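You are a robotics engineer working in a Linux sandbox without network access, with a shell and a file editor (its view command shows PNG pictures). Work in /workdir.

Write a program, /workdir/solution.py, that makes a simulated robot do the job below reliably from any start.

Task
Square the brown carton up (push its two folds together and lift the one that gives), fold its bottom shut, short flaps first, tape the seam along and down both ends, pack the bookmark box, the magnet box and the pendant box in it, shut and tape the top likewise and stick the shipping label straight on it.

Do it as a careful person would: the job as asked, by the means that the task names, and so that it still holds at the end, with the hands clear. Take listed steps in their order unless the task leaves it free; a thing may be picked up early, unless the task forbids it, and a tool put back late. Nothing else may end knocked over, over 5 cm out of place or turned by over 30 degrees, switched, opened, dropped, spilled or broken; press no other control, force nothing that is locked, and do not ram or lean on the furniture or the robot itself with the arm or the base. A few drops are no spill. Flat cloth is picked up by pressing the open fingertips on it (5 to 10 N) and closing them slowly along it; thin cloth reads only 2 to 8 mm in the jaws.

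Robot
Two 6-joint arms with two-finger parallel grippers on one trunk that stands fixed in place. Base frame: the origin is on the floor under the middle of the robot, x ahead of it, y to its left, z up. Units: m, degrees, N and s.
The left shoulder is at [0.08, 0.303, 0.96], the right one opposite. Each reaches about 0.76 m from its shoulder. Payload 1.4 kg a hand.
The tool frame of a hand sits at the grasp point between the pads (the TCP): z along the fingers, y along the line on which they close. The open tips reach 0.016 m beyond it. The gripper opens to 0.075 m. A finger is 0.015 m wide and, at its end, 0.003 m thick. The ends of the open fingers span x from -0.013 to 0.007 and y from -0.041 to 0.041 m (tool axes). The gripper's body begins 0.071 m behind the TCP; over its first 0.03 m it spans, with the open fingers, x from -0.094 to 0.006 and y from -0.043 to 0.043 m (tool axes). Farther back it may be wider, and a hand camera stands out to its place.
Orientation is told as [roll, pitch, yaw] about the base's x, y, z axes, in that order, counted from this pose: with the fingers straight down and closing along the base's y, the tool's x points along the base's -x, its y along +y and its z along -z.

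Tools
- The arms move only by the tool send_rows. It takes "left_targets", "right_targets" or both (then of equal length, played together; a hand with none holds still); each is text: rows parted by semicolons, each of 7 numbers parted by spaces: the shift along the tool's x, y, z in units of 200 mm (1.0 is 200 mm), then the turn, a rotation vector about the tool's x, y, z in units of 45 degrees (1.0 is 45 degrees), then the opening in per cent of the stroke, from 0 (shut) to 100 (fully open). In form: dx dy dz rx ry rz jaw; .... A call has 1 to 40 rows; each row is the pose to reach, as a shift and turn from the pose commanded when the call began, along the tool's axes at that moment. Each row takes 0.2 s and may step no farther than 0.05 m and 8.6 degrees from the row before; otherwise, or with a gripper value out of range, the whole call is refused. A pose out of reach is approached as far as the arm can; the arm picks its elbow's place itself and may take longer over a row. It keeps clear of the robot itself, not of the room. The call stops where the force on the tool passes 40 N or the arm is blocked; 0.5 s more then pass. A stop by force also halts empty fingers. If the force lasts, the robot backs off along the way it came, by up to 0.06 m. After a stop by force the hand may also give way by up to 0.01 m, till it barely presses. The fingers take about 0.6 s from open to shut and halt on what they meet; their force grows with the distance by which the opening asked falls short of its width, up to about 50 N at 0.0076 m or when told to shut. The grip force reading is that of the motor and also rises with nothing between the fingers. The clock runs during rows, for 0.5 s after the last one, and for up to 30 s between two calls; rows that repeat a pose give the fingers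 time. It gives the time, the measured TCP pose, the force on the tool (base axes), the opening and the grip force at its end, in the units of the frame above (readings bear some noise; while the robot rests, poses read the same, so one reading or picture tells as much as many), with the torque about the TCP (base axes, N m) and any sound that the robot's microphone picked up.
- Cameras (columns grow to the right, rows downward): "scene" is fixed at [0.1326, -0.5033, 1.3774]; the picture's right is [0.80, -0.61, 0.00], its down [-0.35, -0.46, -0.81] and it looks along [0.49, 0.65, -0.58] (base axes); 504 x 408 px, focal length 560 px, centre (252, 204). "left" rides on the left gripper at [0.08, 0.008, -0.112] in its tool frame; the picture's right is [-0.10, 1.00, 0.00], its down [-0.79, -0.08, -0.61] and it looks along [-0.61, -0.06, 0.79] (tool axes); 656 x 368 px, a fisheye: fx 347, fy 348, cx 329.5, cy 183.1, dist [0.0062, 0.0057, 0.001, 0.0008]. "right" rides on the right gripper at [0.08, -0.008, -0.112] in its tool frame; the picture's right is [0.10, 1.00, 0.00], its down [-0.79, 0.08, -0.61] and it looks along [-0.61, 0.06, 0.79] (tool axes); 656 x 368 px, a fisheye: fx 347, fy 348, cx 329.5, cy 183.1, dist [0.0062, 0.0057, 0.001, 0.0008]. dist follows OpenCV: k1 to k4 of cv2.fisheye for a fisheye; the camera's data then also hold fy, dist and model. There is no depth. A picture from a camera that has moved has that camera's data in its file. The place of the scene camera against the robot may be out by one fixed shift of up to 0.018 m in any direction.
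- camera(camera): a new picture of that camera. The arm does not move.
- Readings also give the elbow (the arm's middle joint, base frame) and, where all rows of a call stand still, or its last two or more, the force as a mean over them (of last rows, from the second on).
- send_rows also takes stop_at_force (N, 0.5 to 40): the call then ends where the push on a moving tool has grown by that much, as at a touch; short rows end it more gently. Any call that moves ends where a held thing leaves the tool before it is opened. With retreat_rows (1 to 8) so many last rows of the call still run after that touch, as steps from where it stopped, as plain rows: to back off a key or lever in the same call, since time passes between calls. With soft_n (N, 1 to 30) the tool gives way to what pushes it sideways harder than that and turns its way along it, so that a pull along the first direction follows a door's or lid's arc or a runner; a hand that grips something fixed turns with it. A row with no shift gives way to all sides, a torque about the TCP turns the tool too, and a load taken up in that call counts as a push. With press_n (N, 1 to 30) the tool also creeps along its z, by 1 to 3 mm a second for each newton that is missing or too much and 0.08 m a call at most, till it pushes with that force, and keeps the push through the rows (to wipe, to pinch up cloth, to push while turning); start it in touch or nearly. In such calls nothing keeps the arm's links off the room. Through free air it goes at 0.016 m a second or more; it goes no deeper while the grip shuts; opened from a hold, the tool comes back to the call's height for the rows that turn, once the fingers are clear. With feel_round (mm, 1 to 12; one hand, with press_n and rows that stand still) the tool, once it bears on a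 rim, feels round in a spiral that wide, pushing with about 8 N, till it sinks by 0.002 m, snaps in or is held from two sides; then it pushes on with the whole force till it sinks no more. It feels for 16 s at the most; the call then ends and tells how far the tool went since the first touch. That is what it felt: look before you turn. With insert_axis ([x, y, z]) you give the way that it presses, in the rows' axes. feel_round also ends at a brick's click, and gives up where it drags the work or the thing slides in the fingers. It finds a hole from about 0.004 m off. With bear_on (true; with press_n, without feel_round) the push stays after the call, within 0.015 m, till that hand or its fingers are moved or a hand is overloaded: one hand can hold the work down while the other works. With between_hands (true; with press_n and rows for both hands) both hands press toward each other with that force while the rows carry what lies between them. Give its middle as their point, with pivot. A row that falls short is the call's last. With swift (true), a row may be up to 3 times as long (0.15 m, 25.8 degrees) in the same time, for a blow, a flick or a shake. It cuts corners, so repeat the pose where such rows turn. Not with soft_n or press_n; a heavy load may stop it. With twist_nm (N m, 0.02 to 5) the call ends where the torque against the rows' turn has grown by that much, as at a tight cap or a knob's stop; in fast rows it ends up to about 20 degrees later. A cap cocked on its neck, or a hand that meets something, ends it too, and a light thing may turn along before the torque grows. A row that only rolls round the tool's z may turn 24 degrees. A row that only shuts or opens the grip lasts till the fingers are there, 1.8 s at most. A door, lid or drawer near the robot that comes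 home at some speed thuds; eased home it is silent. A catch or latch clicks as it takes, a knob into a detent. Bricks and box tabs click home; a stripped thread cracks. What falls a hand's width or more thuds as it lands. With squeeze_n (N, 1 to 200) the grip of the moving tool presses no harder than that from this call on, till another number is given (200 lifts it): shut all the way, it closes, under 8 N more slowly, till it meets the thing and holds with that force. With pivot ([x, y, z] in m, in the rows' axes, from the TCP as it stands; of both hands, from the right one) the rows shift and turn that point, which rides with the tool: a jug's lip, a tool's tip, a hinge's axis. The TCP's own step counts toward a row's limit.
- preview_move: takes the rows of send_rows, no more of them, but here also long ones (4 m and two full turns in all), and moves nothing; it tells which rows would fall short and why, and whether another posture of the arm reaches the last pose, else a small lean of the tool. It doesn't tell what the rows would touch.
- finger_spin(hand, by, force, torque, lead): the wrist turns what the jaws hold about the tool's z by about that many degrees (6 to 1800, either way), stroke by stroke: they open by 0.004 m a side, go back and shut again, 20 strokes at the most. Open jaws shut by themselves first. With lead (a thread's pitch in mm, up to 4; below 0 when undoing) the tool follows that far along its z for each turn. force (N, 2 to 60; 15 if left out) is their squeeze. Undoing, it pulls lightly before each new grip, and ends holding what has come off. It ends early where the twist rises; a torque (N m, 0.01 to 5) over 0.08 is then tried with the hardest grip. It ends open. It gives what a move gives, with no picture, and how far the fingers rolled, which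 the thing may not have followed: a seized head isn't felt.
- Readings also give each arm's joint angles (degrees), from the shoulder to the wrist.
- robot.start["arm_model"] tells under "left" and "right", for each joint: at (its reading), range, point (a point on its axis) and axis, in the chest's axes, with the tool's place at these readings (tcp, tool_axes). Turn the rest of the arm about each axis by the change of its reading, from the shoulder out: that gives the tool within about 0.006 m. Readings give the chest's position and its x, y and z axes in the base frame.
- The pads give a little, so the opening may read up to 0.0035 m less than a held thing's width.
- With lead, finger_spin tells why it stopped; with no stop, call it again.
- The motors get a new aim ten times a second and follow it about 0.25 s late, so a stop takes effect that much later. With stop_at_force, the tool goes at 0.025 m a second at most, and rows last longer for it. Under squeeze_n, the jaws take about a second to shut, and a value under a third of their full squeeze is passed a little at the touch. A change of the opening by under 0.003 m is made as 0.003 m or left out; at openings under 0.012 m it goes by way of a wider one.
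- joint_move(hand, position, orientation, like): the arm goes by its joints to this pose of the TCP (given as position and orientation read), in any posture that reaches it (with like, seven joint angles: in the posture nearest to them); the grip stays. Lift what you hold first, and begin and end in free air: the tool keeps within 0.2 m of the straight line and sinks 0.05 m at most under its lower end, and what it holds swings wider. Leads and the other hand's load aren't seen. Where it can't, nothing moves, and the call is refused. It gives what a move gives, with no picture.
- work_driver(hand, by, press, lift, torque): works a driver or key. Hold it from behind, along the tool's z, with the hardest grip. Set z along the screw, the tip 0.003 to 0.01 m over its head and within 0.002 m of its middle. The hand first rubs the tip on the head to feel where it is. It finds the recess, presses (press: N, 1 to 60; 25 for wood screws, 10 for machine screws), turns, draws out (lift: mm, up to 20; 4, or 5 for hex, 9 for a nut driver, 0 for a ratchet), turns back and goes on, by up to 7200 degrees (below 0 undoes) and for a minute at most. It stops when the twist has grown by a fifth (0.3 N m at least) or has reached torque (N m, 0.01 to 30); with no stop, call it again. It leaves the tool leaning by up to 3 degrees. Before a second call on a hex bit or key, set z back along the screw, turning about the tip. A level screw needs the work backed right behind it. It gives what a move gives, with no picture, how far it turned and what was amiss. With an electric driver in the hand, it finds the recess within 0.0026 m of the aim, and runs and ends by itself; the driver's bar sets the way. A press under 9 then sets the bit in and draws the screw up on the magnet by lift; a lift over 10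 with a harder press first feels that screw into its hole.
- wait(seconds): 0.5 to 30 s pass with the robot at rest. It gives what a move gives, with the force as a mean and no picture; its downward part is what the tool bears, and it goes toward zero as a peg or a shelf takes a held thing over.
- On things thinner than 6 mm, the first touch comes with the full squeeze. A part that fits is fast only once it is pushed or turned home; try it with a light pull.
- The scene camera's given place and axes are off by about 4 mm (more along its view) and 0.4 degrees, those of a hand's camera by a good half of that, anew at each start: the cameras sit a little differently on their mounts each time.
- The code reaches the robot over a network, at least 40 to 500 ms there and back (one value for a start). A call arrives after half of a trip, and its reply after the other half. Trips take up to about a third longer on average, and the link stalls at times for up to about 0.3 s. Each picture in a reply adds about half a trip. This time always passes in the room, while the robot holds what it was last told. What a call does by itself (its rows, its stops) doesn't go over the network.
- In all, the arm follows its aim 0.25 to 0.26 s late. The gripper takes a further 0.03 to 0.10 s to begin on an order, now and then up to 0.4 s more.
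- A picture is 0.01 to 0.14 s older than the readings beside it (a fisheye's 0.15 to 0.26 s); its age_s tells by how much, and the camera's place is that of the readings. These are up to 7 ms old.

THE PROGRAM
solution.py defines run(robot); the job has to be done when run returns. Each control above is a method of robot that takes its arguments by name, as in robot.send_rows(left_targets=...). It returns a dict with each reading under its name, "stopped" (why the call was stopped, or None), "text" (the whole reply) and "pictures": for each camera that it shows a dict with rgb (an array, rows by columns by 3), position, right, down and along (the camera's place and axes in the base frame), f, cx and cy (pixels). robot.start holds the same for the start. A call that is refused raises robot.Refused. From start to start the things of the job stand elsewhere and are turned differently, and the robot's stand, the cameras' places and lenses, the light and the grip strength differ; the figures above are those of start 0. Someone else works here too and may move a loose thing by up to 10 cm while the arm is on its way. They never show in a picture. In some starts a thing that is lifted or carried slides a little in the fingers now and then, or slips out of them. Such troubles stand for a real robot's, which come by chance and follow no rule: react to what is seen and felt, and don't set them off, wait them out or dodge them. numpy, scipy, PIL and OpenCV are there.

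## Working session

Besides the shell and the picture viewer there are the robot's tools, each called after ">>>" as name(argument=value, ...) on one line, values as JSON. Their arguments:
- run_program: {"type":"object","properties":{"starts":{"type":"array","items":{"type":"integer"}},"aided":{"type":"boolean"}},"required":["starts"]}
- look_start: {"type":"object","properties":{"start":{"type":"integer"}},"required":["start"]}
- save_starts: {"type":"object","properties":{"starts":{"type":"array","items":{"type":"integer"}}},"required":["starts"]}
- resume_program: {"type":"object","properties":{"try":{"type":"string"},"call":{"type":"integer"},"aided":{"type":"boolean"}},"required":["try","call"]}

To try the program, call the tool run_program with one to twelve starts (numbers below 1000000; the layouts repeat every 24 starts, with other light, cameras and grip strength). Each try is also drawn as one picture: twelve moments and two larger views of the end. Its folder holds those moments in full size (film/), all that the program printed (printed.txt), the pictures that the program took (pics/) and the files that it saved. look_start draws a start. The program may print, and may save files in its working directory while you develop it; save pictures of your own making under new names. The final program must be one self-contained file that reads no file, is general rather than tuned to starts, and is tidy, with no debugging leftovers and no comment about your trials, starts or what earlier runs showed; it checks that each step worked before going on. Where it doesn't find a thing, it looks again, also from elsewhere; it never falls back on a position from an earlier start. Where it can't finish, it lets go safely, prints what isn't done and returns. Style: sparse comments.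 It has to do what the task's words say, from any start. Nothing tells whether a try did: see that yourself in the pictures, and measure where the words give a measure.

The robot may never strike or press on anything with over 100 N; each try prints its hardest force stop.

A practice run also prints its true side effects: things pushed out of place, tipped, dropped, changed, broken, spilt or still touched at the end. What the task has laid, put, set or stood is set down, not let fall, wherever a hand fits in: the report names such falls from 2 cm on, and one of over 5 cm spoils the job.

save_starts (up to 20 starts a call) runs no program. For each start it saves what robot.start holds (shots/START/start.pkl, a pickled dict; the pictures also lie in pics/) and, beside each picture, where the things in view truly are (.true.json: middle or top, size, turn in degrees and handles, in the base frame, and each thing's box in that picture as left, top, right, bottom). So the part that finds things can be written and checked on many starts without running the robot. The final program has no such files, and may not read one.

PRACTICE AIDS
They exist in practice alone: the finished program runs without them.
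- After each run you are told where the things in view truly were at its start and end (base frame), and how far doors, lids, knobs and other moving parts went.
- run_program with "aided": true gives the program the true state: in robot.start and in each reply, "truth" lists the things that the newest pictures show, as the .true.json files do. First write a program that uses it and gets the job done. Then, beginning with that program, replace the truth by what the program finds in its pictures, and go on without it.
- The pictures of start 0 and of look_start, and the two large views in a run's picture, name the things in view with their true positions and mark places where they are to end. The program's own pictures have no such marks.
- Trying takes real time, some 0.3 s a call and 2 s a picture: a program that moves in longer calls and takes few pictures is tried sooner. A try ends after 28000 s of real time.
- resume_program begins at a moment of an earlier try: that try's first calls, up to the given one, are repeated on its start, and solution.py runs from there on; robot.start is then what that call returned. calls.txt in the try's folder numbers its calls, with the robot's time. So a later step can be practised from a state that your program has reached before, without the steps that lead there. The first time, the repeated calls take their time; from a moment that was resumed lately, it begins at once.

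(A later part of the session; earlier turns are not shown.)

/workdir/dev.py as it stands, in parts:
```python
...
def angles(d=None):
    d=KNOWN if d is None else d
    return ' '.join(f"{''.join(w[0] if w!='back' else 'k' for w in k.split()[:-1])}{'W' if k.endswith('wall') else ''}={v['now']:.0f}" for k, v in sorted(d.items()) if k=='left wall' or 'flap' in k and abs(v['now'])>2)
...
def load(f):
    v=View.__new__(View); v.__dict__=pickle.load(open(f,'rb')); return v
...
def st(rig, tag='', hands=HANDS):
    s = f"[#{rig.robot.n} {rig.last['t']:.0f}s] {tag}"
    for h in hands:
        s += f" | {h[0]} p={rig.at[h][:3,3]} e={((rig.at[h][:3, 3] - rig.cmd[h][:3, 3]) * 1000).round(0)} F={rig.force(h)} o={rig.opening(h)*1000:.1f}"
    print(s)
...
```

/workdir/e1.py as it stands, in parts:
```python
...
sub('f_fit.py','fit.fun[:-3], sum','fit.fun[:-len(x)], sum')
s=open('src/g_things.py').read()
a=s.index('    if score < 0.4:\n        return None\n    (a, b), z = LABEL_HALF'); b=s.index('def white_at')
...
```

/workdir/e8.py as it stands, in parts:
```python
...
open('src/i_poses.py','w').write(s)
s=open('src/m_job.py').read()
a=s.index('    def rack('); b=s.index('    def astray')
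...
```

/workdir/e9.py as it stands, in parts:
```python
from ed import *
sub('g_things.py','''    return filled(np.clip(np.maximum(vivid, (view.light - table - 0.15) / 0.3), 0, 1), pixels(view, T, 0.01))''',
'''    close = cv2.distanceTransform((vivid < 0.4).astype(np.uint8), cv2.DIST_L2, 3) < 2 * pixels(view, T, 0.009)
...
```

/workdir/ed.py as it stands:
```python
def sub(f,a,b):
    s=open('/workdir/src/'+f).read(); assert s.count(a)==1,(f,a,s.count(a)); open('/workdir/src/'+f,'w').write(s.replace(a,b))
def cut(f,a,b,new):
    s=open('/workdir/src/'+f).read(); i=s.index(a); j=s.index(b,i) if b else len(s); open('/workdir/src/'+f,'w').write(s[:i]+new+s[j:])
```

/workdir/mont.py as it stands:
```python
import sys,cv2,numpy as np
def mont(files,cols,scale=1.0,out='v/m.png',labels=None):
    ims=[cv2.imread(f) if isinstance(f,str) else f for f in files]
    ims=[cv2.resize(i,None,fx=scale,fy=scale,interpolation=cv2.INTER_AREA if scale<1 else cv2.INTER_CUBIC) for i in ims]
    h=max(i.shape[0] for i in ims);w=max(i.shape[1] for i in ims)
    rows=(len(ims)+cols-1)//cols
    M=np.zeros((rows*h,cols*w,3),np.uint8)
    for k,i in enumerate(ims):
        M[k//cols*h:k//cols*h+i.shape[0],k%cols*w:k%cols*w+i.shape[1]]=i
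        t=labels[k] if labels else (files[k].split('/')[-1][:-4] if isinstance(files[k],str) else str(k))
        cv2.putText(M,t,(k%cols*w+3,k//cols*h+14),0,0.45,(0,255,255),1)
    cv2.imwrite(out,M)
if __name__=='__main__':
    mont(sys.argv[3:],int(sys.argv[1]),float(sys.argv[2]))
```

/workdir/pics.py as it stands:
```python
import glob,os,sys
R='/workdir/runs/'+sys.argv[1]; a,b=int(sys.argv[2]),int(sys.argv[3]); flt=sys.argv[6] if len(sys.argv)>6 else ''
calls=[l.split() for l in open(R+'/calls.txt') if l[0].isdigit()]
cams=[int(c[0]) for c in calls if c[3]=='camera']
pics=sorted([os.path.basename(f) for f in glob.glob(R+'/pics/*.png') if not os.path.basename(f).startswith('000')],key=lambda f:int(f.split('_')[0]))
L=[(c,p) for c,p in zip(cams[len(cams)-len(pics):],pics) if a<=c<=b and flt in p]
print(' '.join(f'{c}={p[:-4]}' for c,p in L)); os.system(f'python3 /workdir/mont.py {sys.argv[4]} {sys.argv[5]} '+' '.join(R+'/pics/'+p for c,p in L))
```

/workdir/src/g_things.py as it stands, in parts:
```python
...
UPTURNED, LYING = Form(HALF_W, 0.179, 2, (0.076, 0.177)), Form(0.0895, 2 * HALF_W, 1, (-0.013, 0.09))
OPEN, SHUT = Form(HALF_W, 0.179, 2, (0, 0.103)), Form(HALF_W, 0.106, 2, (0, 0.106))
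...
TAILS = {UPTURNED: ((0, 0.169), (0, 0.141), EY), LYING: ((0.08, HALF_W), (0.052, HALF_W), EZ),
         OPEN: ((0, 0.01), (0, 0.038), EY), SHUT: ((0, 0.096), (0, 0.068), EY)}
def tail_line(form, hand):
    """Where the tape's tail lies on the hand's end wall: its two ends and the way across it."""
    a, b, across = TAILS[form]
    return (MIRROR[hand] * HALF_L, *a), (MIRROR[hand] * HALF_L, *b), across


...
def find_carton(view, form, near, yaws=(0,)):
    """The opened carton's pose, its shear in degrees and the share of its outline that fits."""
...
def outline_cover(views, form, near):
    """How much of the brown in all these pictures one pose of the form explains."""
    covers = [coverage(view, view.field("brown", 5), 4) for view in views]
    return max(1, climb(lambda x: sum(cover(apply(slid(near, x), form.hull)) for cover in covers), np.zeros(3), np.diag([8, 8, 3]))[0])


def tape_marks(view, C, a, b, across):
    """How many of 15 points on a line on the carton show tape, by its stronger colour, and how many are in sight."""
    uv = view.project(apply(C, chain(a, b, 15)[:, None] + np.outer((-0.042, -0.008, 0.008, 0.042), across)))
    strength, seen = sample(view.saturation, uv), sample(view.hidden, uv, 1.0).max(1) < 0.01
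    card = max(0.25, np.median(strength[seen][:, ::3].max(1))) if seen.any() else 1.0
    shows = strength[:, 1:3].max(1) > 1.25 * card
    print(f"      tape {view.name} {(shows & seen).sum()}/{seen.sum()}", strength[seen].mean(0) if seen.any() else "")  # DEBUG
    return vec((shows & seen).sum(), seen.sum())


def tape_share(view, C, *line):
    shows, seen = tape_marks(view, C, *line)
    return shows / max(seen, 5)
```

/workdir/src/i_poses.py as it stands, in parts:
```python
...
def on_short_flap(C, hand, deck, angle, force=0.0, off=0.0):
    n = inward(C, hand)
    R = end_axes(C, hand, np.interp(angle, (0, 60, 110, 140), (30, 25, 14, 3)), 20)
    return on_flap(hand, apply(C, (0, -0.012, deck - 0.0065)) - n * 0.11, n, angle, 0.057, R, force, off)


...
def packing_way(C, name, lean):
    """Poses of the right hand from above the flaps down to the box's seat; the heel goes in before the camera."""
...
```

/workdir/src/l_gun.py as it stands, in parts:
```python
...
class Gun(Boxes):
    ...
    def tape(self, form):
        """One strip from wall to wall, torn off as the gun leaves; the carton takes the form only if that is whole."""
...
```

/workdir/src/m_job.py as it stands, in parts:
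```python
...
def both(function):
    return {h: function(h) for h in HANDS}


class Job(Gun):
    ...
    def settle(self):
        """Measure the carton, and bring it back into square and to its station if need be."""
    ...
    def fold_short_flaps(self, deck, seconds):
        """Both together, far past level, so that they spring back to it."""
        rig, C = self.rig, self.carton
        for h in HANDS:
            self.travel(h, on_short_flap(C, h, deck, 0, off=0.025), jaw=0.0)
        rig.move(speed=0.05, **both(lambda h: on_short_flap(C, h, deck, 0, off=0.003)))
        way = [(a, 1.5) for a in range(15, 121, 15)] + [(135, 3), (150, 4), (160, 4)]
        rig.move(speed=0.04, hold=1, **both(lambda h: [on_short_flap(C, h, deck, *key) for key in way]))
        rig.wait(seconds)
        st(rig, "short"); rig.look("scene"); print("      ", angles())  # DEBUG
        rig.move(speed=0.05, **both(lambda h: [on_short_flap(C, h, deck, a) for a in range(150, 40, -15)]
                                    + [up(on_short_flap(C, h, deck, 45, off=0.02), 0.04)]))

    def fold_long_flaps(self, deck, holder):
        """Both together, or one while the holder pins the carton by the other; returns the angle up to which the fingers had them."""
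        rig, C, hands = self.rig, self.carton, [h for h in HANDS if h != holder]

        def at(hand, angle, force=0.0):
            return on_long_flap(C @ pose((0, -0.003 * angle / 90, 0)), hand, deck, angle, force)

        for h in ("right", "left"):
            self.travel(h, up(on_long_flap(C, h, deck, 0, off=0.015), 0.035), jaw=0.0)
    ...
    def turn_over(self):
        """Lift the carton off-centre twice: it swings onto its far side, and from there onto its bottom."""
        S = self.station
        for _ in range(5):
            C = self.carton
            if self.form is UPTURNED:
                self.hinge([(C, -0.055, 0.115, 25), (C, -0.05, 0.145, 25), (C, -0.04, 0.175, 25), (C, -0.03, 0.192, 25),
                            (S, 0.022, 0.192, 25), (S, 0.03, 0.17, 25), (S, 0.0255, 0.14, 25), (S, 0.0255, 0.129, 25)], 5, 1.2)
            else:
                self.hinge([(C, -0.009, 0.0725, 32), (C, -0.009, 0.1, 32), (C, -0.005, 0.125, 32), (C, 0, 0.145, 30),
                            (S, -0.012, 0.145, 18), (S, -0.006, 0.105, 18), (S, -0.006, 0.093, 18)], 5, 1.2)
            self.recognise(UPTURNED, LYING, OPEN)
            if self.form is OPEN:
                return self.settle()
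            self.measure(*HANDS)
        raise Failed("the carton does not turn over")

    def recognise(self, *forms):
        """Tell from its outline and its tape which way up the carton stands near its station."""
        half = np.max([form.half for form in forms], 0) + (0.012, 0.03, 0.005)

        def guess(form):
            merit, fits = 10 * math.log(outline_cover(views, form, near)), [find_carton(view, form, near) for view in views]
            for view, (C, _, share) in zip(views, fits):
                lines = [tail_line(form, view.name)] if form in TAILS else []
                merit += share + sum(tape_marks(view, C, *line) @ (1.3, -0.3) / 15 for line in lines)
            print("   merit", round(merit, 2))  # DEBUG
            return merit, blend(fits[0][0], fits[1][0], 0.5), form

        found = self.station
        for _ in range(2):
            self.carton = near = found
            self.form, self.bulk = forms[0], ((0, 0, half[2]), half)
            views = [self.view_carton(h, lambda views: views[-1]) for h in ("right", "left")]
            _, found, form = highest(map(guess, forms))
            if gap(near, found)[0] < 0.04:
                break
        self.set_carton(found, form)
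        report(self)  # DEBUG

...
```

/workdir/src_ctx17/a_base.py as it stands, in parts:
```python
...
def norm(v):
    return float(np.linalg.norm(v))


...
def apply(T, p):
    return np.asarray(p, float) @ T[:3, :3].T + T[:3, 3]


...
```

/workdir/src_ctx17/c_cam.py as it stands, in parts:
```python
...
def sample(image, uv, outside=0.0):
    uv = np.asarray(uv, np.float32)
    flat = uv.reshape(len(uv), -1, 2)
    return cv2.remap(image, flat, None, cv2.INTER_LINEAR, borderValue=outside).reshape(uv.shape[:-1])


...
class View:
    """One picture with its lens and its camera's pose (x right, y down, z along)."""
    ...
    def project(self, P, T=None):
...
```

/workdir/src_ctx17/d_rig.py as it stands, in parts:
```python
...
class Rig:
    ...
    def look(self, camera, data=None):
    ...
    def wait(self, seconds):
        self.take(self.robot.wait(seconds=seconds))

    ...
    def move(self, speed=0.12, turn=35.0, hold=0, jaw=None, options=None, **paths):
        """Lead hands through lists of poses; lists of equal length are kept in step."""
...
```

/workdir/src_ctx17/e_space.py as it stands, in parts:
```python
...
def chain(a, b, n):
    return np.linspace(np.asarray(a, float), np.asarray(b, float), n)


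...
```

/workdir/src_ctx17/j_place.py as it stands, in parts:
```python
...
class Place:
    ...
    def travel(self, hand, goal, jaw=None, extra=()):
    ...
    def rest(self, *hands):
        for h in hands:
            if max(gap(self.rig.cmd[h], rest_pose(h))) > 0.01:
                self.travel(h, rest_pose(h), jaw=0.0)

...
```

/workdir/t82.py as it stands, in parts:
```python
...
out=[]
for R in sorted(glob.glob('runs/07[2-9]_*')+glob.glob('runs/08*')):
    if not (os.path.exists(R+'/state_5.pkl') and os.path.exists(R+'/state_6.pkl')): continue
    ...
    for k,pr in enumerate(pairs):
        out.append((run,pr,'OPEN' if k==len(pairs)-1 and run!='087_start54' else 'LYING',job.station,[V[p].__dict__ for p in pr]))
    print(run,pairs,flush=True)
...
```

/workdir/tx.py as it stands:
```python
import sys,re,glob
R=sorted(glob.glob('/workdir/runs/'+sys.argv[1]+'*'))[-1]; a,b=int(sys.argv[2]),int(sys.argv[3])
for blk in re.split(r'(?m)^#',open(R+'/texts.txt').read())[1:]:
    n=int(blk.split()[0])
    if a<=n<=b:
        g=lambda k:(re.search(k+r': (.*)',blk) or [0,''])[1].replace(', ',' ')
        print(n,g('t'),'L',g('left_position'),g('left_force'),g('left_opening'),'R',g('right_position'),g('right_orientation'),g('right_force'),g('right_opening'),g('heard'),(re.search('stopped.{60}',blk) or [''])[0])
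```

View /workdir/v/m.png

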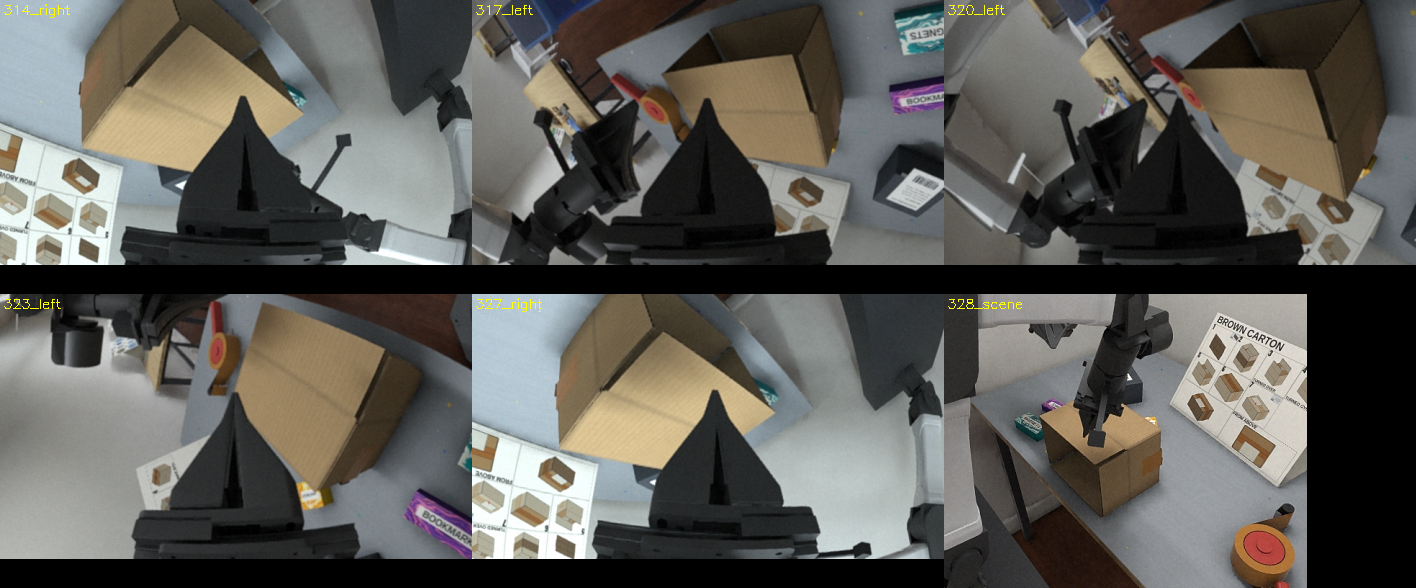

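```bash
cd /workdir && grep -n "def packing_way" -A12 src/i_poses.py; grep -n "^GENTLY\|GENTLY =" src/*.py; sed -n 206,238p src/k_boxes.py; X="fit\|tape \|goal" W=200 T=40 ./sl.sh 094 54 10 | head -22;  X="fit" W=190 T=70 ./sl.sh 094 65 2 | grep -v "^ lW" | head -24
```

```text
181:def packing_way(C, name, lean):
182-    """Poses of the right hand from above the flaps down to the box's seat; the heel goes in before the camera."""
183-    across, floor, tilt = SEATS[name]
184-    held = box_grasp(name, 0, lean, PACKING_OFFSET)
185-    reach = BOXES[name][1] / 2
186-    height = floor + held[2, 3] * cos(tilt) + 0.6 * reach[1] * sin(tilt) + 0.4 * reach[0] * abs(sin(lean + 7))
187-    height = max(height, 0.047 - 0.1 * sin(tilt))
188-    keys = ((0.03, 0.005, 0.235, 18), (0.03, 0.003, 0.17, 8), (0.03, 0, 0.115, tilt / 2), (0.014, across * 0.8, 0.09, tilt),
189-            (0.014, across, max(0.072, height + 0.008), tilt), (PACKING_OFFSET, across, height, tilt))
190-    return [C @ pose((a, b, z), rot(EX, t) @ box_grasp(name, 0, -7)[:3, :3]) for a, b, z, t in keys]
191-
192-
193-LABEL_PLACE, LABEL_JAW = vec(0, -0.029, SHUT.height), 0.036
src/k_boxes.py:3:GENTLY = {"stop_at_force": 14}
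    def lies_inside(self, name):
        middle, views = apply(self.carton, (0, 0, 0.05)), []
        for _ in range(2):
            views += self.view_from("right", middle, (0.3, 0.36), (72, 90), avoid=views, show=apply(self.carton, INSIDE))
            if views and box_area(views[-1], name, self.carton) > 0.17:
                return True
        return False

    def pack(self, name):
        rig = self.rig
        for _ in range(3):
            if name not in self.boxes:
                break
            self.rest("left")
            self.measure("right")
            lean = self.fetch(name)[1]
            way = packing_way(self.carton, name, lean)
            self.travel("right", way[0])
            try:
                stop = rig.move(right=way[1:], speed=0.05, turn=20, hold=1, options=GENTLY)
            except Slipped:
                stop = None
            st(rig, "seat", ["right"]); rig.look("right")  # DEBUG
            out = [T for T in way[::-1] if T[2, 3] > rig.at["right"][2, 3] + 0.005] or way[:1]
            if stop and rig.at["right"][2, 3] > way[-1][2, 3] + 0.012:
                rig.move(right=out, speed=0.06, turn=20)
                self.set_down(*self.carried)
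            else:
                rig.release("right", BOXES[name][1][1] + 0.007)
                self.load["right"], self.carried = None, None
                rig.move(right=out, speed=0.06, turn=20)
        if name in self.boxes or not self.lies_inside(name):
            raise Failed(f"the {name} box does not go in")
[#529 914s] squeezed | l p=[0.473 0.013 0.84 ] e=[ 0. 10. -4.] F=[-2.6 4.8 -0.9] o=0.0 | r p=[ 0.439 -0.229 0.839] e=[ -1. -12. -3.] F=[ 1.1 -3.2 0.7] o=0.0
 travel off right None [0.006 0.516] [ 0.001 -0.006 0.003]
[#543 938s] held | l p=[ 0.436 -0.096 0.853] e=[ 11. -19. 20.] F=[ 1. -2.7 6.6] o=0.0 | r p=[ 0.525 -0.139 0.912] e=[ 1. -6. -0.] F=[2.2 0.4 0.6] o=0.0
 carton true-in-frame [ 0. -7. 52.] yaw -2.4 z-axis [-1. 0.06 0. ] kb=90 kt=90 fb=90 ft=34 lb=90 lt=90 lW=90 rb=90 rt=90 | gun 8 13 1.0
 carton true-in-frame [ 7. -3. 52.] yaw -1.3 z-axis [-1. 0.06 0. ] kb=90 kt=52 fb=90 ft=49 lb=90 lt=87 lW=90 rb=90 rt=87 | gun 8 13 1.0
== 10 done at call 567, 966 s
-- 11 taping its top 02:10:01
 travel off right None [0.006 0.524] [-0.004 -0.004 0.002]
 travel off right None [0.009 0.901] [-0.002 -0.007 0.005]
 steadying (0.031340831887072346, 68) [ 0.003 -0.039 0.691 49.731 -31.474]
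 true lat 18 (mine 5) tilt 94 (mine 90.4) handle lat 3 (mine 3) low 54
 roll [130. 3. 55.] [ 0.44 -0.983 2.4 ] 
 roll [116. 6. 58.] [ 4.961 -1.399 1.4 ] rip
 roll [115. 6. 57.] [ 6.76 -1.325 1.3 ] 
 true lat 14 (mine 6) tilt 95 (mine 90.9) handle lat -5 (mine 2) low 43
 roll [ 88. -3. 115.] [ 1.452 -1.242 4.3 ] rip
 roll [ 16. -1. 113.] [ 1.707 -0.131 10.1 ] rip, rip, rip
 true lat 10 (mine -1) tilt 93 (mine 89.2) handle lat -2 (mine 2) low 103
 travel off left None [0.005 0.87 ] [-0.002 -0.001 0.005]
 roll [-93. 2. 114.] [ 4.203 -2.431 6. ] rip, rip, riprip, rip
 roll [-124. 3. 98.] [-1.807 0.126 1.6 ] 
 roll [-121. 4. 89.] [-9.358 1.219 -0.8 ] rip
 tape right 4/5 [0.33 0.434 0.449 0.341]
 tape left 2/15 [0.349 0.438 0.422 0.365]
 merit 80.95
 carton true-in-frame [ 1. 5. 52.] yaw 0.8 z-axis [-1. -0.02 0. ] kb=90 fb=90 lb=90 lW=88 rb=90 gun -8 -2 0.0
 carton true-in-frame [ 2. 4. 52.] yaw 0.6 z-axis [-1. -0.02 0. ] kb=90 fb=90 lb=90 lW=88 rb=90 gun -8 -2 0.0
== 6 done at call 395, 726 s
-- 7 packing the bookmark box 02:06:35
 box magnet 1 0.79 [-4.5 0. 1. ] 0.90 0.51
 box bookmark 1 0.95 [-1.5 0. 1. ] 0.94 0.70
 box bookmark 1 0.58 [4.5 1.5 1. ] 0.96 0.52
[#432 822s] seat | r p=[ 0.476 -0.143 0.78 ] e=[-1. -2. 0.] F=[-0.4 0.3 0.1] o=44.2
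 inside bookmark 0.82
 carton true-in-frame [-0. 4. 52.] yaw -2.6 z-axis [-1. 0. 0.] kb=90 fb=90 lb=90 lW=88 rb=90 gun -8 -2 0.0
== 7 done at call 439, 832 s
-- 8 packing the magnet box 02:08:31
 box magnet 1 0.82 [-3. 0. 1.] 0.91 0.51
 box magnet 1 0.72 [-1.5 1.5 0. ] 0.88 0.45
[#464 894s] seat | r p=[ 0.415 -0.139 0.788] e=[ 3. -2. 1.] F=[ 0.2 -0.8 0. ] o=51.2
 inside magnet 0.52
 carton true-in-frame [ 4. 3. 52.] yaw 2.1 z-axis [-1. -0. 0.] kb=90 fb=90 lb=90 lW=88 rb=90 gun -8 -2 0.0
== 8 done at call 471, 904 s
-- 9 packing the pendant box 02:09:27
 box pendant 1 0.36 [ 0. -10.5 -2. ] 0.97 0.13
 box pendant 1 0.56 [10.5 1.5 -3. ] 1.00 0.30
```

```bash
cd /workdir && cat > sl.sh <<'E'
#!/bin/bash
# sl.sh RUN START STEP
awk "/^-- $3 /,/^== $3 /" /workdir/runs/$1_start$2/log.txt | grep -v "${X:-zzzz}" | sed 's/  */ /g' | cut -c1-${W:-170} | head -${T:-40}
E
X="fit\|goal" W=200 T=10 ./sl.sh 094 54 10; python3 tx.py 094_start54 462 472 | cut -c1-200; X="fit\|^ *lW" W=190 T=22 ./sl.sh 094 65 2; python3 pics.py 094_start54 455 476 3 0.8
```

```text
-- 10 shutting its top 02:06:57
 !#466 {'stopped in row 22 (right hand)': 'the force on the tool passed its limit at 47 N (the readings are from after the stop); the commanded pose is now the measured one', 'stopped': 'stopped in ro
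[#468 852s] short | l p=[ 0.455 -0.049 0.815] e=[0. 0. 0.] F=[-1.3 1.6 2.1] o=0.0 | r p=[ 0.445 -0.182 0.831] e=[ 0. 0. -0.] F=[-2.9 -1.2 13.8] o=0.0
 kb=90 fb=90 lb=90 lt=132 lW=88 rb=90 rt=115
 !#470 {'stopped in row 4 (right hand)': 'the force on the tool passed its limit at 45 N (the readings are from after the stop); the commanded pose is now the measured one', 'stopped': 'stopped in row
 travel off right None [0.012 0.955] [-0.001 0.004 -0.011]
 holder left [-0.011 -0.002]
 pitches [[20, 20, 20, 20, 20], [20, 20, 20, 20, 20]]
 travel off left None [0.005 0.721] [-0.003 0.003 0.004]
 travel off right None [0.005 0.672] [-0.004 -0.003 0.001]
463 821.0 L [0.4512 0.0211 0.9164] [-3.1 1.3 0.2] 0.0 R [0.3719 -0.2478 0.9932] [11.5 -11.2 22.0] [2.3 -0.2 0.2] 0.0  
464 823.5 L [0.4512 0.0212 0.9164] [-1.8 2.0 -0.3] 0.0 R [0.4427 -0.2706 0.9059] [29.3 -17.0 -3.5] [-0.3 -0.5 0.1] 0.0  
465 824.8 L [0.4486 -0.0011 0.9168] [-2.3 1.5 0.4] 0.0 R [0.4423 -0.2497 0.9069] [29.5 -16.8 -3.4] [2.4 -0.7 -0.3] 0.0  
466 829.8 L [0.4532 -0.064 0.8243] [-3.2 1.6 1.6] 0.0 R [0.4429 -0.19 0.8301] [5.8 -18.2 -4.0] [-2.9 -1.5 14.9] 0.0  stopped in row 22 (right hand): the force on the tool passed its li
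467 830.9 L [0.4532 -0.064 0.8244] [-1.6 2.0 1.8] 0.0 R [0.443 -0.19 0.8302] [5.7 -18.2 -4.0] [-3.5 -0.8 15.3] 0.0  
468 851.5 L [0.4532 -0.064 0.8244] [-1.3 1.6 2.1] 0.0 R [0.4431 -0.19 0.8298] [5.7 -18.2 -4.0] [-2.9 -1.2 13.8] 0.0  
470 853.0 L [0.4534 -0.0648 0.8221] [2.2 -2.0 2.5] 0.0 R [0.443 -0.1896 0.8289] [5.9 -18.2 -4.2] [-2.6 -1.4 15.8] 0.0  stopped in row 4 (right hand): the force on the tool passed its lim
471 854.2 L [0.4534 -0.0648 0.8221] [2.4 -1.9 2.1] 0.0 R [0.4431 -0.1897 0.8289] [5.9 -18.2 -4.2] [-3.7 -0.3 17.4] 0.0  
472 859.4 L [0.4537 -0.0655 0.8224] [0.8 -1.5 2.4] 0.0 R [0.5748 -0.1338 0.9331] [34.5 -30.3 -3.4] [-3.4 -0.5 -0.6] 0.0  
-- 2 squaring the carton up 01:54:56
 felt {'left': (np.float64(0.000576160590684216), np.float64(-0.0013999999999999976)), 'right': (np.float64(-0.002178442372290257), np.float64(-0.004999999999999997))}
[#123 206s] (2, 0) | l p=[0.442 0.03 0.758] e=[-1. -0. 1.] F=[-2.5 3.2 5.4] o=0.0 | r p=[ 0.451 -0.36 0.762] e=[-1. -0. -1.] F=[ 2.5 -1.7 -0.5] o=0.0
[#125 208s] (2, 7) | l p=[0.444 0.026 0.759] e=[ -2. 15. -10.] F=[-0.7 6.1 -0.3] o=0.0 | r p=[ 0.449 -0.356 0.763] e=[ 5. -17. -5.] F=[ 0.6 -5.1 -1.3] o=0.0
[#127 211s] (8, np.float64(8.0)) | l p=[0.444 0.027 0.759] e=[ -2. 19. -12.] F=[-0.4 7.1 2.4] o=0.0 | r p=[ 0.45 -0.354 0.778] e=[ 7. -19. -6.] F=[-1.7 -5. 0. ] o=0.0
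[#129 213s] (8, np.float64(12.5)) | l p=[0.444 0.025 0.76 ] e=[ -3. 29. -20.] F=[0.4 9.5 1.8] o=0.0 | r p=[ 0.448 -0.352 0.777] e=[ 10. -29. -11.] F=[ 0.6 -10.5 -0.7] o=0.0
[#131 215s] (8, np.float64(17.0)) | l p=[0.445 0.024 0.761] e=[ -2. 39. -29.] F=[-0.7 12.8 -1.4] o=0.0 | r p=[ 0.447 -0.351 0.777] e=[ 15. -40. -15.] F=[ 0.3 -14.8 -0.3] o=0.0
[#133 218s] (8, np.float64(21.5)) | l p=[0.446 0.022 0.762] e=[ -1. 48. -37.] F=[-1.8 20.1 -0.6] o=0.0 | r p=[ 0.447 -0.349 0.779] e=[ 20. -50. -19.] F=[ -1.6 -18.1 1.7] o=0.0
[#135 220s] (8, np.float64(26.0)) | l p=[0.446 0.021 0.763] e=[ 0. 56. -46.] F=[ 1.4 21.2 -0.6] o=0.0 | r p=[ 0.444 -0.348 0.778] e=[ 22. -60. -27.] F=[ 1.3 -21.5 2.1] o=0.0
 !#137 {'stopped in row 8 (left hand)': 'the force on the tool passed its limit at 40 N (the readings are from after the stop); the commanded pose is now the measured one', 'stopped': 'stopp
[#138 224s] (35, 7) | l p=[0.446 0.028 0.758] e=[0. 0. 0.] F=[-0.2 2.1 1.3] o=0.0 | r p=[ 0.451 -0.347 0.819] e=[0. 0. 0.] F=[-0.6 -1.4 1. ] o=0.0
[#140 227s] (2, 3) | l p=[0.446 0.028 0.758] e=[ 1. 6. -3.] F=[-0.1 4.3 1.2] o=0.0 | r p=[ 0.449 -0.355 0.763] e=[ 1. -4. -2.] F=[ 0.7 -5.5 2.3] o=0.0
 travel off right None [0.006 2.226] [-0.001 0. 0.006]
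 travel off right None [0.008 2.593] [-0.002 0.004 0.007]
 felt {'left': (np.float64(-0.00016257323362101062), np.float64(-0.003799999999999997)), 'right': (np.float64(-0.0024171808846648046), np.float64(-0.006199999999999996))}
[#175 280s] (2, 0) | l p=[0.445 0.04 0.757] e=[-2. -3. 3.] F=[-0.4 2.5 8.5] o=0.0 | r p=[ 0.45 -0.35 0.762] e=[-1. -3. -1.] F=[ 0.6 -0.5 -0.5] o=0.0
[#177 283s] (2, 7) | l p=[0.447 0.036 0.758] e=[-3. 12. -8.] F=[-3.2 7.9 3.3] o=0.0 | r p=[ 0.449 -0.346 0.763] e=[ 6. -19. -4.] F=[ 0.2 -5.1 0.1] o=0.0
[#179 285s] (8, np.float64(8.0)) | l p=[0.447 0.036 0.759] e=[-3. 14. -9.] F=[-3.3 10.2 4.9] o=0.0 | r p=[ 0.449 -0.344 0.779] e=[ 7. -21. -5.] F=[ 0.8 -7.2 -0.7] o=0.0
[#181 288s] (8, np.float64(12.5)) | l p=[0.448 0.035 0.76 ] e=[ -3. 25. -17.] F=[0.2 9.5 0.4] o=0.0 | r p=[ 0.447 -0.342 0.779] e=[ 10. -32. -9.] F=[ 0.8 -9.8 0.6] o=0.0
[#183 290s] (8, np.float64(17.0)) | l p=[0.448 0.033 0.76 ] e=[ -2. 34. -25.] F=[-0.1 14.4 -0.3] o=0.0 | r p=[ 0.446 -0.341 0.778] e=[ 14. -42. -15.] F=[ -0.6 -14.1 1.3] o=0.0
[#185 292s] (8, np.float64(21.5)) | l p=[0.449 0.032 0.761] e=[ 0. 44. -33.] F=[-0.4 18.1 1. ] o=0.0 | r p=[ 0.445 -0.34 0.778] e=[ 18. -52. -20.] F=[ 0.2 -19.6 2.6] o=0.0
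[#187 295s] (8, np.float64(26.0)) | l p=[0.449 0.03 0.762] e=[ 1. 52. -42.] F=[-1.8 23.1 0.1] o=0.0 | r p=[ 0.444 -0.338 0.779] e=[ 22. -61. -24.] F=[ -1.7 -20.8 2.7] o=0.0
455=491_right 456=492_scene 459=495_left 462=498_right 469=505_scene
```

View /workdir/v/m.png

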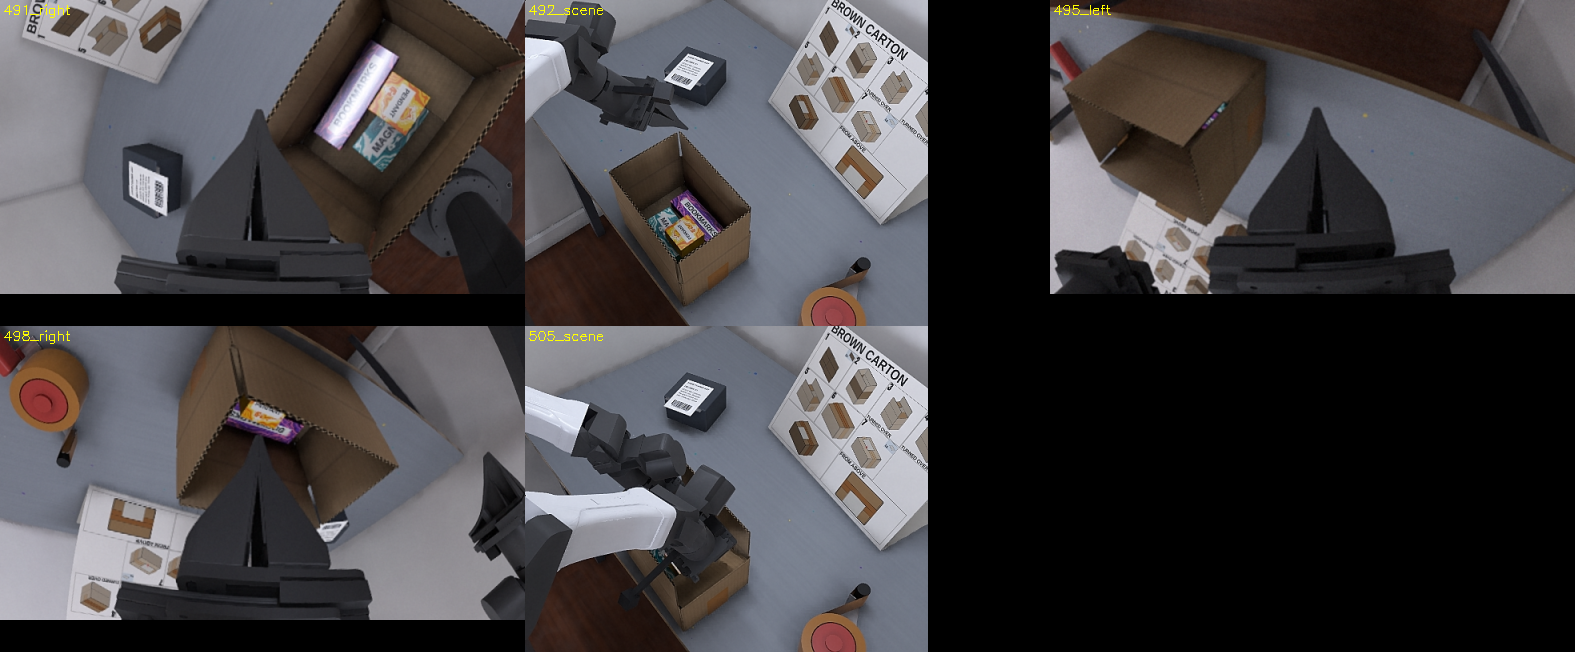

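```bash
cd /workdir && python3 - <<'E'
from ed import *
cut('m_job.py','''        way = [(a, 1.5) for a in range(15, 121, 15)]''','''    def fold_long_flaps''','''        keys = [(a, 1.5) for a in range(15, 121, 15)] + [(135, 3), (150, 4), (160, 4)]
        rig.move(speed=0.04, **both(lambda h: [on_short_flap(C, h, deck, *key) for key in keys[:6]]))
        stop = rig.move(speed=0.04, hold=1, options=GENTLY, **both(lambda h: [on_short_flap(C, h, deck, *key) for key in keys[6:]]))
        for h in [h for h in HANDS if stop and h not in stop]:
            rig.move(speed=0.04, hold=1, options=GENTLY, **{h: [on_short_flap(C, h, deck, *key) for key in keys if key[0] >= reached(h)]})
        rig.wait(seconds)
        st(rig, "short"); rig.look("scene"); print("      ", angles())  # DEBUG
        rig.move(speed=0.05, **both(lambda h: [on_short_flap(C, h, deck, min(a, reached(h))) for a in range(150, 40, -15)]
                                    + [up(on_short_flap(C, h, deck, 45, off=0.02), 0.04)]))

''')
sub('m_job.py','''        """Both together, far past level, so that they spring back to it."""
        rig, C = self.rig, self.carton
''','''        """Both together, as far past level as the contents allow, so that they spring back to it."""
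        rig, C = self.rig, self.carton

        def reached(hand):
            return min(range(45, 161, 5), key=lambda a: norm(apply(on_short_flap(C, hand, deck, a), TIP) - apply(rig.at[hand], TIP)))

''')
cut('g_things.py','def tape_marks(','def tape_share(','')
s=open('src/g_things.py').read()
s=s[:s.index('def tape_share(')]+'''def tape_share(view, C, a, b, across, contrast=1.25):
    """How much of a line on the carton shows tape, by its stronger colour."""
    uv = view.project(apply(C, chain(a, b, 15)[:, None] + np.outer((-0.042, -0.008, 0.008, 0.042), across)))
    strength, seen = sample(view.saturation, uv), sample(view.hidden, uv, 1.0).max(1) < 0.01
    card = max(0.25, np.median(strength[seen][:, ::3].max(1))) if seen.any() else 1.0
    shows = strength[:, 1:3].max(1) > contrast * card
    print(f"      tape {view.name} {(shows & seen).sum()}/{seen.sum()}", strength[seen].mean(0) if seen.any() else "")  # DEBUG
    return (shows & seen).sum() / max(seen.sum(), 5)
'''
open('src/g_things.py','w').write(s)
cut('m_job.py','''            merit, fits = 10''','''            print("   merit"''','''            fits = [find_carton(view, form, near) for view in views]
            # Bottom up and upright have one outline; bottom up has to show its tape.
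            merit = 10 * math.log(outline_cover(views, form, near)) - 0.25 * (form is UPTURNED)
            for view, (C, _, share) in zip(views, fits):
                merit += share + (0.5 * tape_share(view, C, *tail_line(form, view.name), 1.14) if form in TAILS else 0)
''')
sub('m_job.py','''            self.recognise(UPTURNED, LYING, OPEN)
            if self.form is OPEN:
                return self.settle()
''','''            self.recognise(UPTURNED, LYING, OPEN)
            if self.form is OPEN and self.feels_open():
                return self.settle()
            if self.form is OPEN:
                self.recognise(UPTURNED, LYING)
''')
sub('m_job.py','''    def recognise(self''','''    def feels_open(self):
        """Whether the fingertips go in at the carton's top."""
        above, _, inside = [up(T, 0.02) for T in packing_way(self.carton, "bookmark", -7)[:3]]
        self.rest("left")
        self.travel("right", above, jaw=0.0)
        stop = self.rig.move(right=inside, speed=0.05, options={"stop_at_force": 9})
        st(self.rig, "feel", ["right"])  # DEBUG
        went_in = not stop and self.rig.at["right"][2, 3] < inside[2, 3] + 0.015
        self.rig.move(right=above)
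        return went_in

    def recognise(self''')
E
cat > t83.py <<'E'
from dev import *
import io,contextlib
for run,pr,true,S,ds in pickle.load(open('recog.pkl','rb')):
    views=[]
    for d in ds:
        v=View.__new__(View); v.__dict__=d; views.append(v)
    job=Job.__new__(Job); job.station=S; it=itertools.cycle(views); job.view_carton=lambda h,f: next(it)
    import dev; dev.report=lambda j:None
    b=io.StringIO()
    with contextlib.redirect_stdout(b): job.recognise(UPTURNED,LYING,OPEN)
    m=np.array([float(l.split()[1]) for l in b.getvalue().splitlines() if 'merit' in l][-3:]); k=1 if true=='LYING' else 2
    print(run[:3]+run[-2:],true[0],round(m[k]-np.delete(m,k).max(),2),end=' | ')
E
sed -i "s/run!='087_start54'/run not in ('087_start54','094_start71')/; s/glob.glob('runs\/08\*')/glob.glob('runs\/0[89]*')/" t82.py; python3 t82.py >/dev/null; python3 t83.py; sed -n 1,140p src/d_rig.py | grep -n "def play" -A42
```

```text
08332 L 1.4 | 08332 O 0.92 | 08339 L 1.6 | 08339 O 0.9 | 08343 L 1.72 | 08343 O 0.67 | 08348 O 0.2 | 08352 L 1.56 | 08352 O 1.29 | 08353 L 1.82 | 08353 O 1.13 | 08358 L 1.08 | 08358 O 0.74 | 08754 L 1.08 | 08755 L 1.66 | 08755 O 1.28 | 08759 L 1.14 | 08759 O 0.59 | 08760 L 1.53 | 08760 O 0.89 | 08761 L 1.34 | 08761 O 0.69 | 08773 L 1.57 | 08773 O 0.97 | 09454 L 1.26 | 09454 O 0.99 | 09457 L 1.36 | 09457 O 1.1 | 09462 L 1.85 | 09462 O 0.92 | 09463 L 1.22 | 09463 O 1.29 | 09464 L 1.45 | 09464 O 1.27 | 09465 L 0.9 | 09465 O 1.0 | 09466 L 1.6 | 09466 O 0.89 | 09471 L 0.66 | 76:    def play(self, tracks, **options):
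77-        """Send per-hand lists of (pose, opening), one entry a row."""
78-        emptied = {h for h in self.gentle & set(tracks) if not self.held[h]}
79-        if emptied:
80-            options, self.gentle = {"squeeze_n": 200, **options}, self.gentle - emptied
81-        n = max(len(t) for t in tracks.values())
82-        tracks = {h: list(t) + [t[-1]] * (n - len(t)) for h, t in tracks.items()}
83-        size = math.ceil(n / math.ceil(n / 40))
84-        for first in range(0, n, size):
85-            args, ends = {}, {}
86-            for h, track in tracks.items():
87-                rows, ask, back = [], self.asked[h], inv(self.asked[h])
88-                for T, jaw in track[first:first + size]:
89-                    if room(h, self.corrected(h, T, -1)) < 0: print("OUT OF REACH", h, solve_arm(h, T)[0].round())  # DEBUG
90-                    goal = within_reach(h, self.corrected(h, T, -1))
91-                    ask = blend(ask, goal, 1 / max(1.0, *np.divide(gap(ask, goal), (0.049, 8.5))))
92-                    D = back @ ask
93-                    row = [*D[:3, 3] / 0.2, *np.degrees(logm(D[:3, :3])) / 45, np.clip(jaw / STROKE * 100, 0, 100)]
94-                    rows.append(" ".join(f"{v:.5f}" for v in row))
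95-                args[h + "_targets"], ends[h] = "; ".join(rows), (T, ask, jaw)
96-            reply = self.take(self.robot.send_rows(**args, **options))
97-            for h, end in ends.items():
98-                self.cmd[h], self.asked[h], self.jaw[h] = end
99-            self.check_grips()
100-            if reply["stopped"]:
101-                self.wait(0.5)
102-                self.resync(*HANDS)
103-                return reply["stopped"]
104-            short = [h for h in HANDS if f"{h} hand out of reach" in reply["text"]]
105-            if short:
106-                self.resync(*short)
107-                return "out of reach"
108-        return None
109-
110-    def move(self, speed=0.12, turn=35.0, hold=0, jaw=None, options=None, **paths):
111-        """Lead hands through lists of poses; lists of equal length are kept in step."""
112-        paths = {h: [self.cmd[h]] + (p if isinstance(p, list) else [p]) for h, p in paths.items()}
113-        legs = max(len(p) for p in paths.values())
114-        paths = {h: p + [p[-1]] * (legs - len(p)) for h, p in paths.items()}
115-        cost = [0.0]
116-        for i in range(1, legs):
117-            gaps = np.array([gap(p[i - 1], p[i]) for p in paths.values()])
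118-            cost.append(cost[-1] + max(1e-6, (gaps / (min(speed * 0.2, 0.045), min(turn * 0.2, 8.0))).max()))
```

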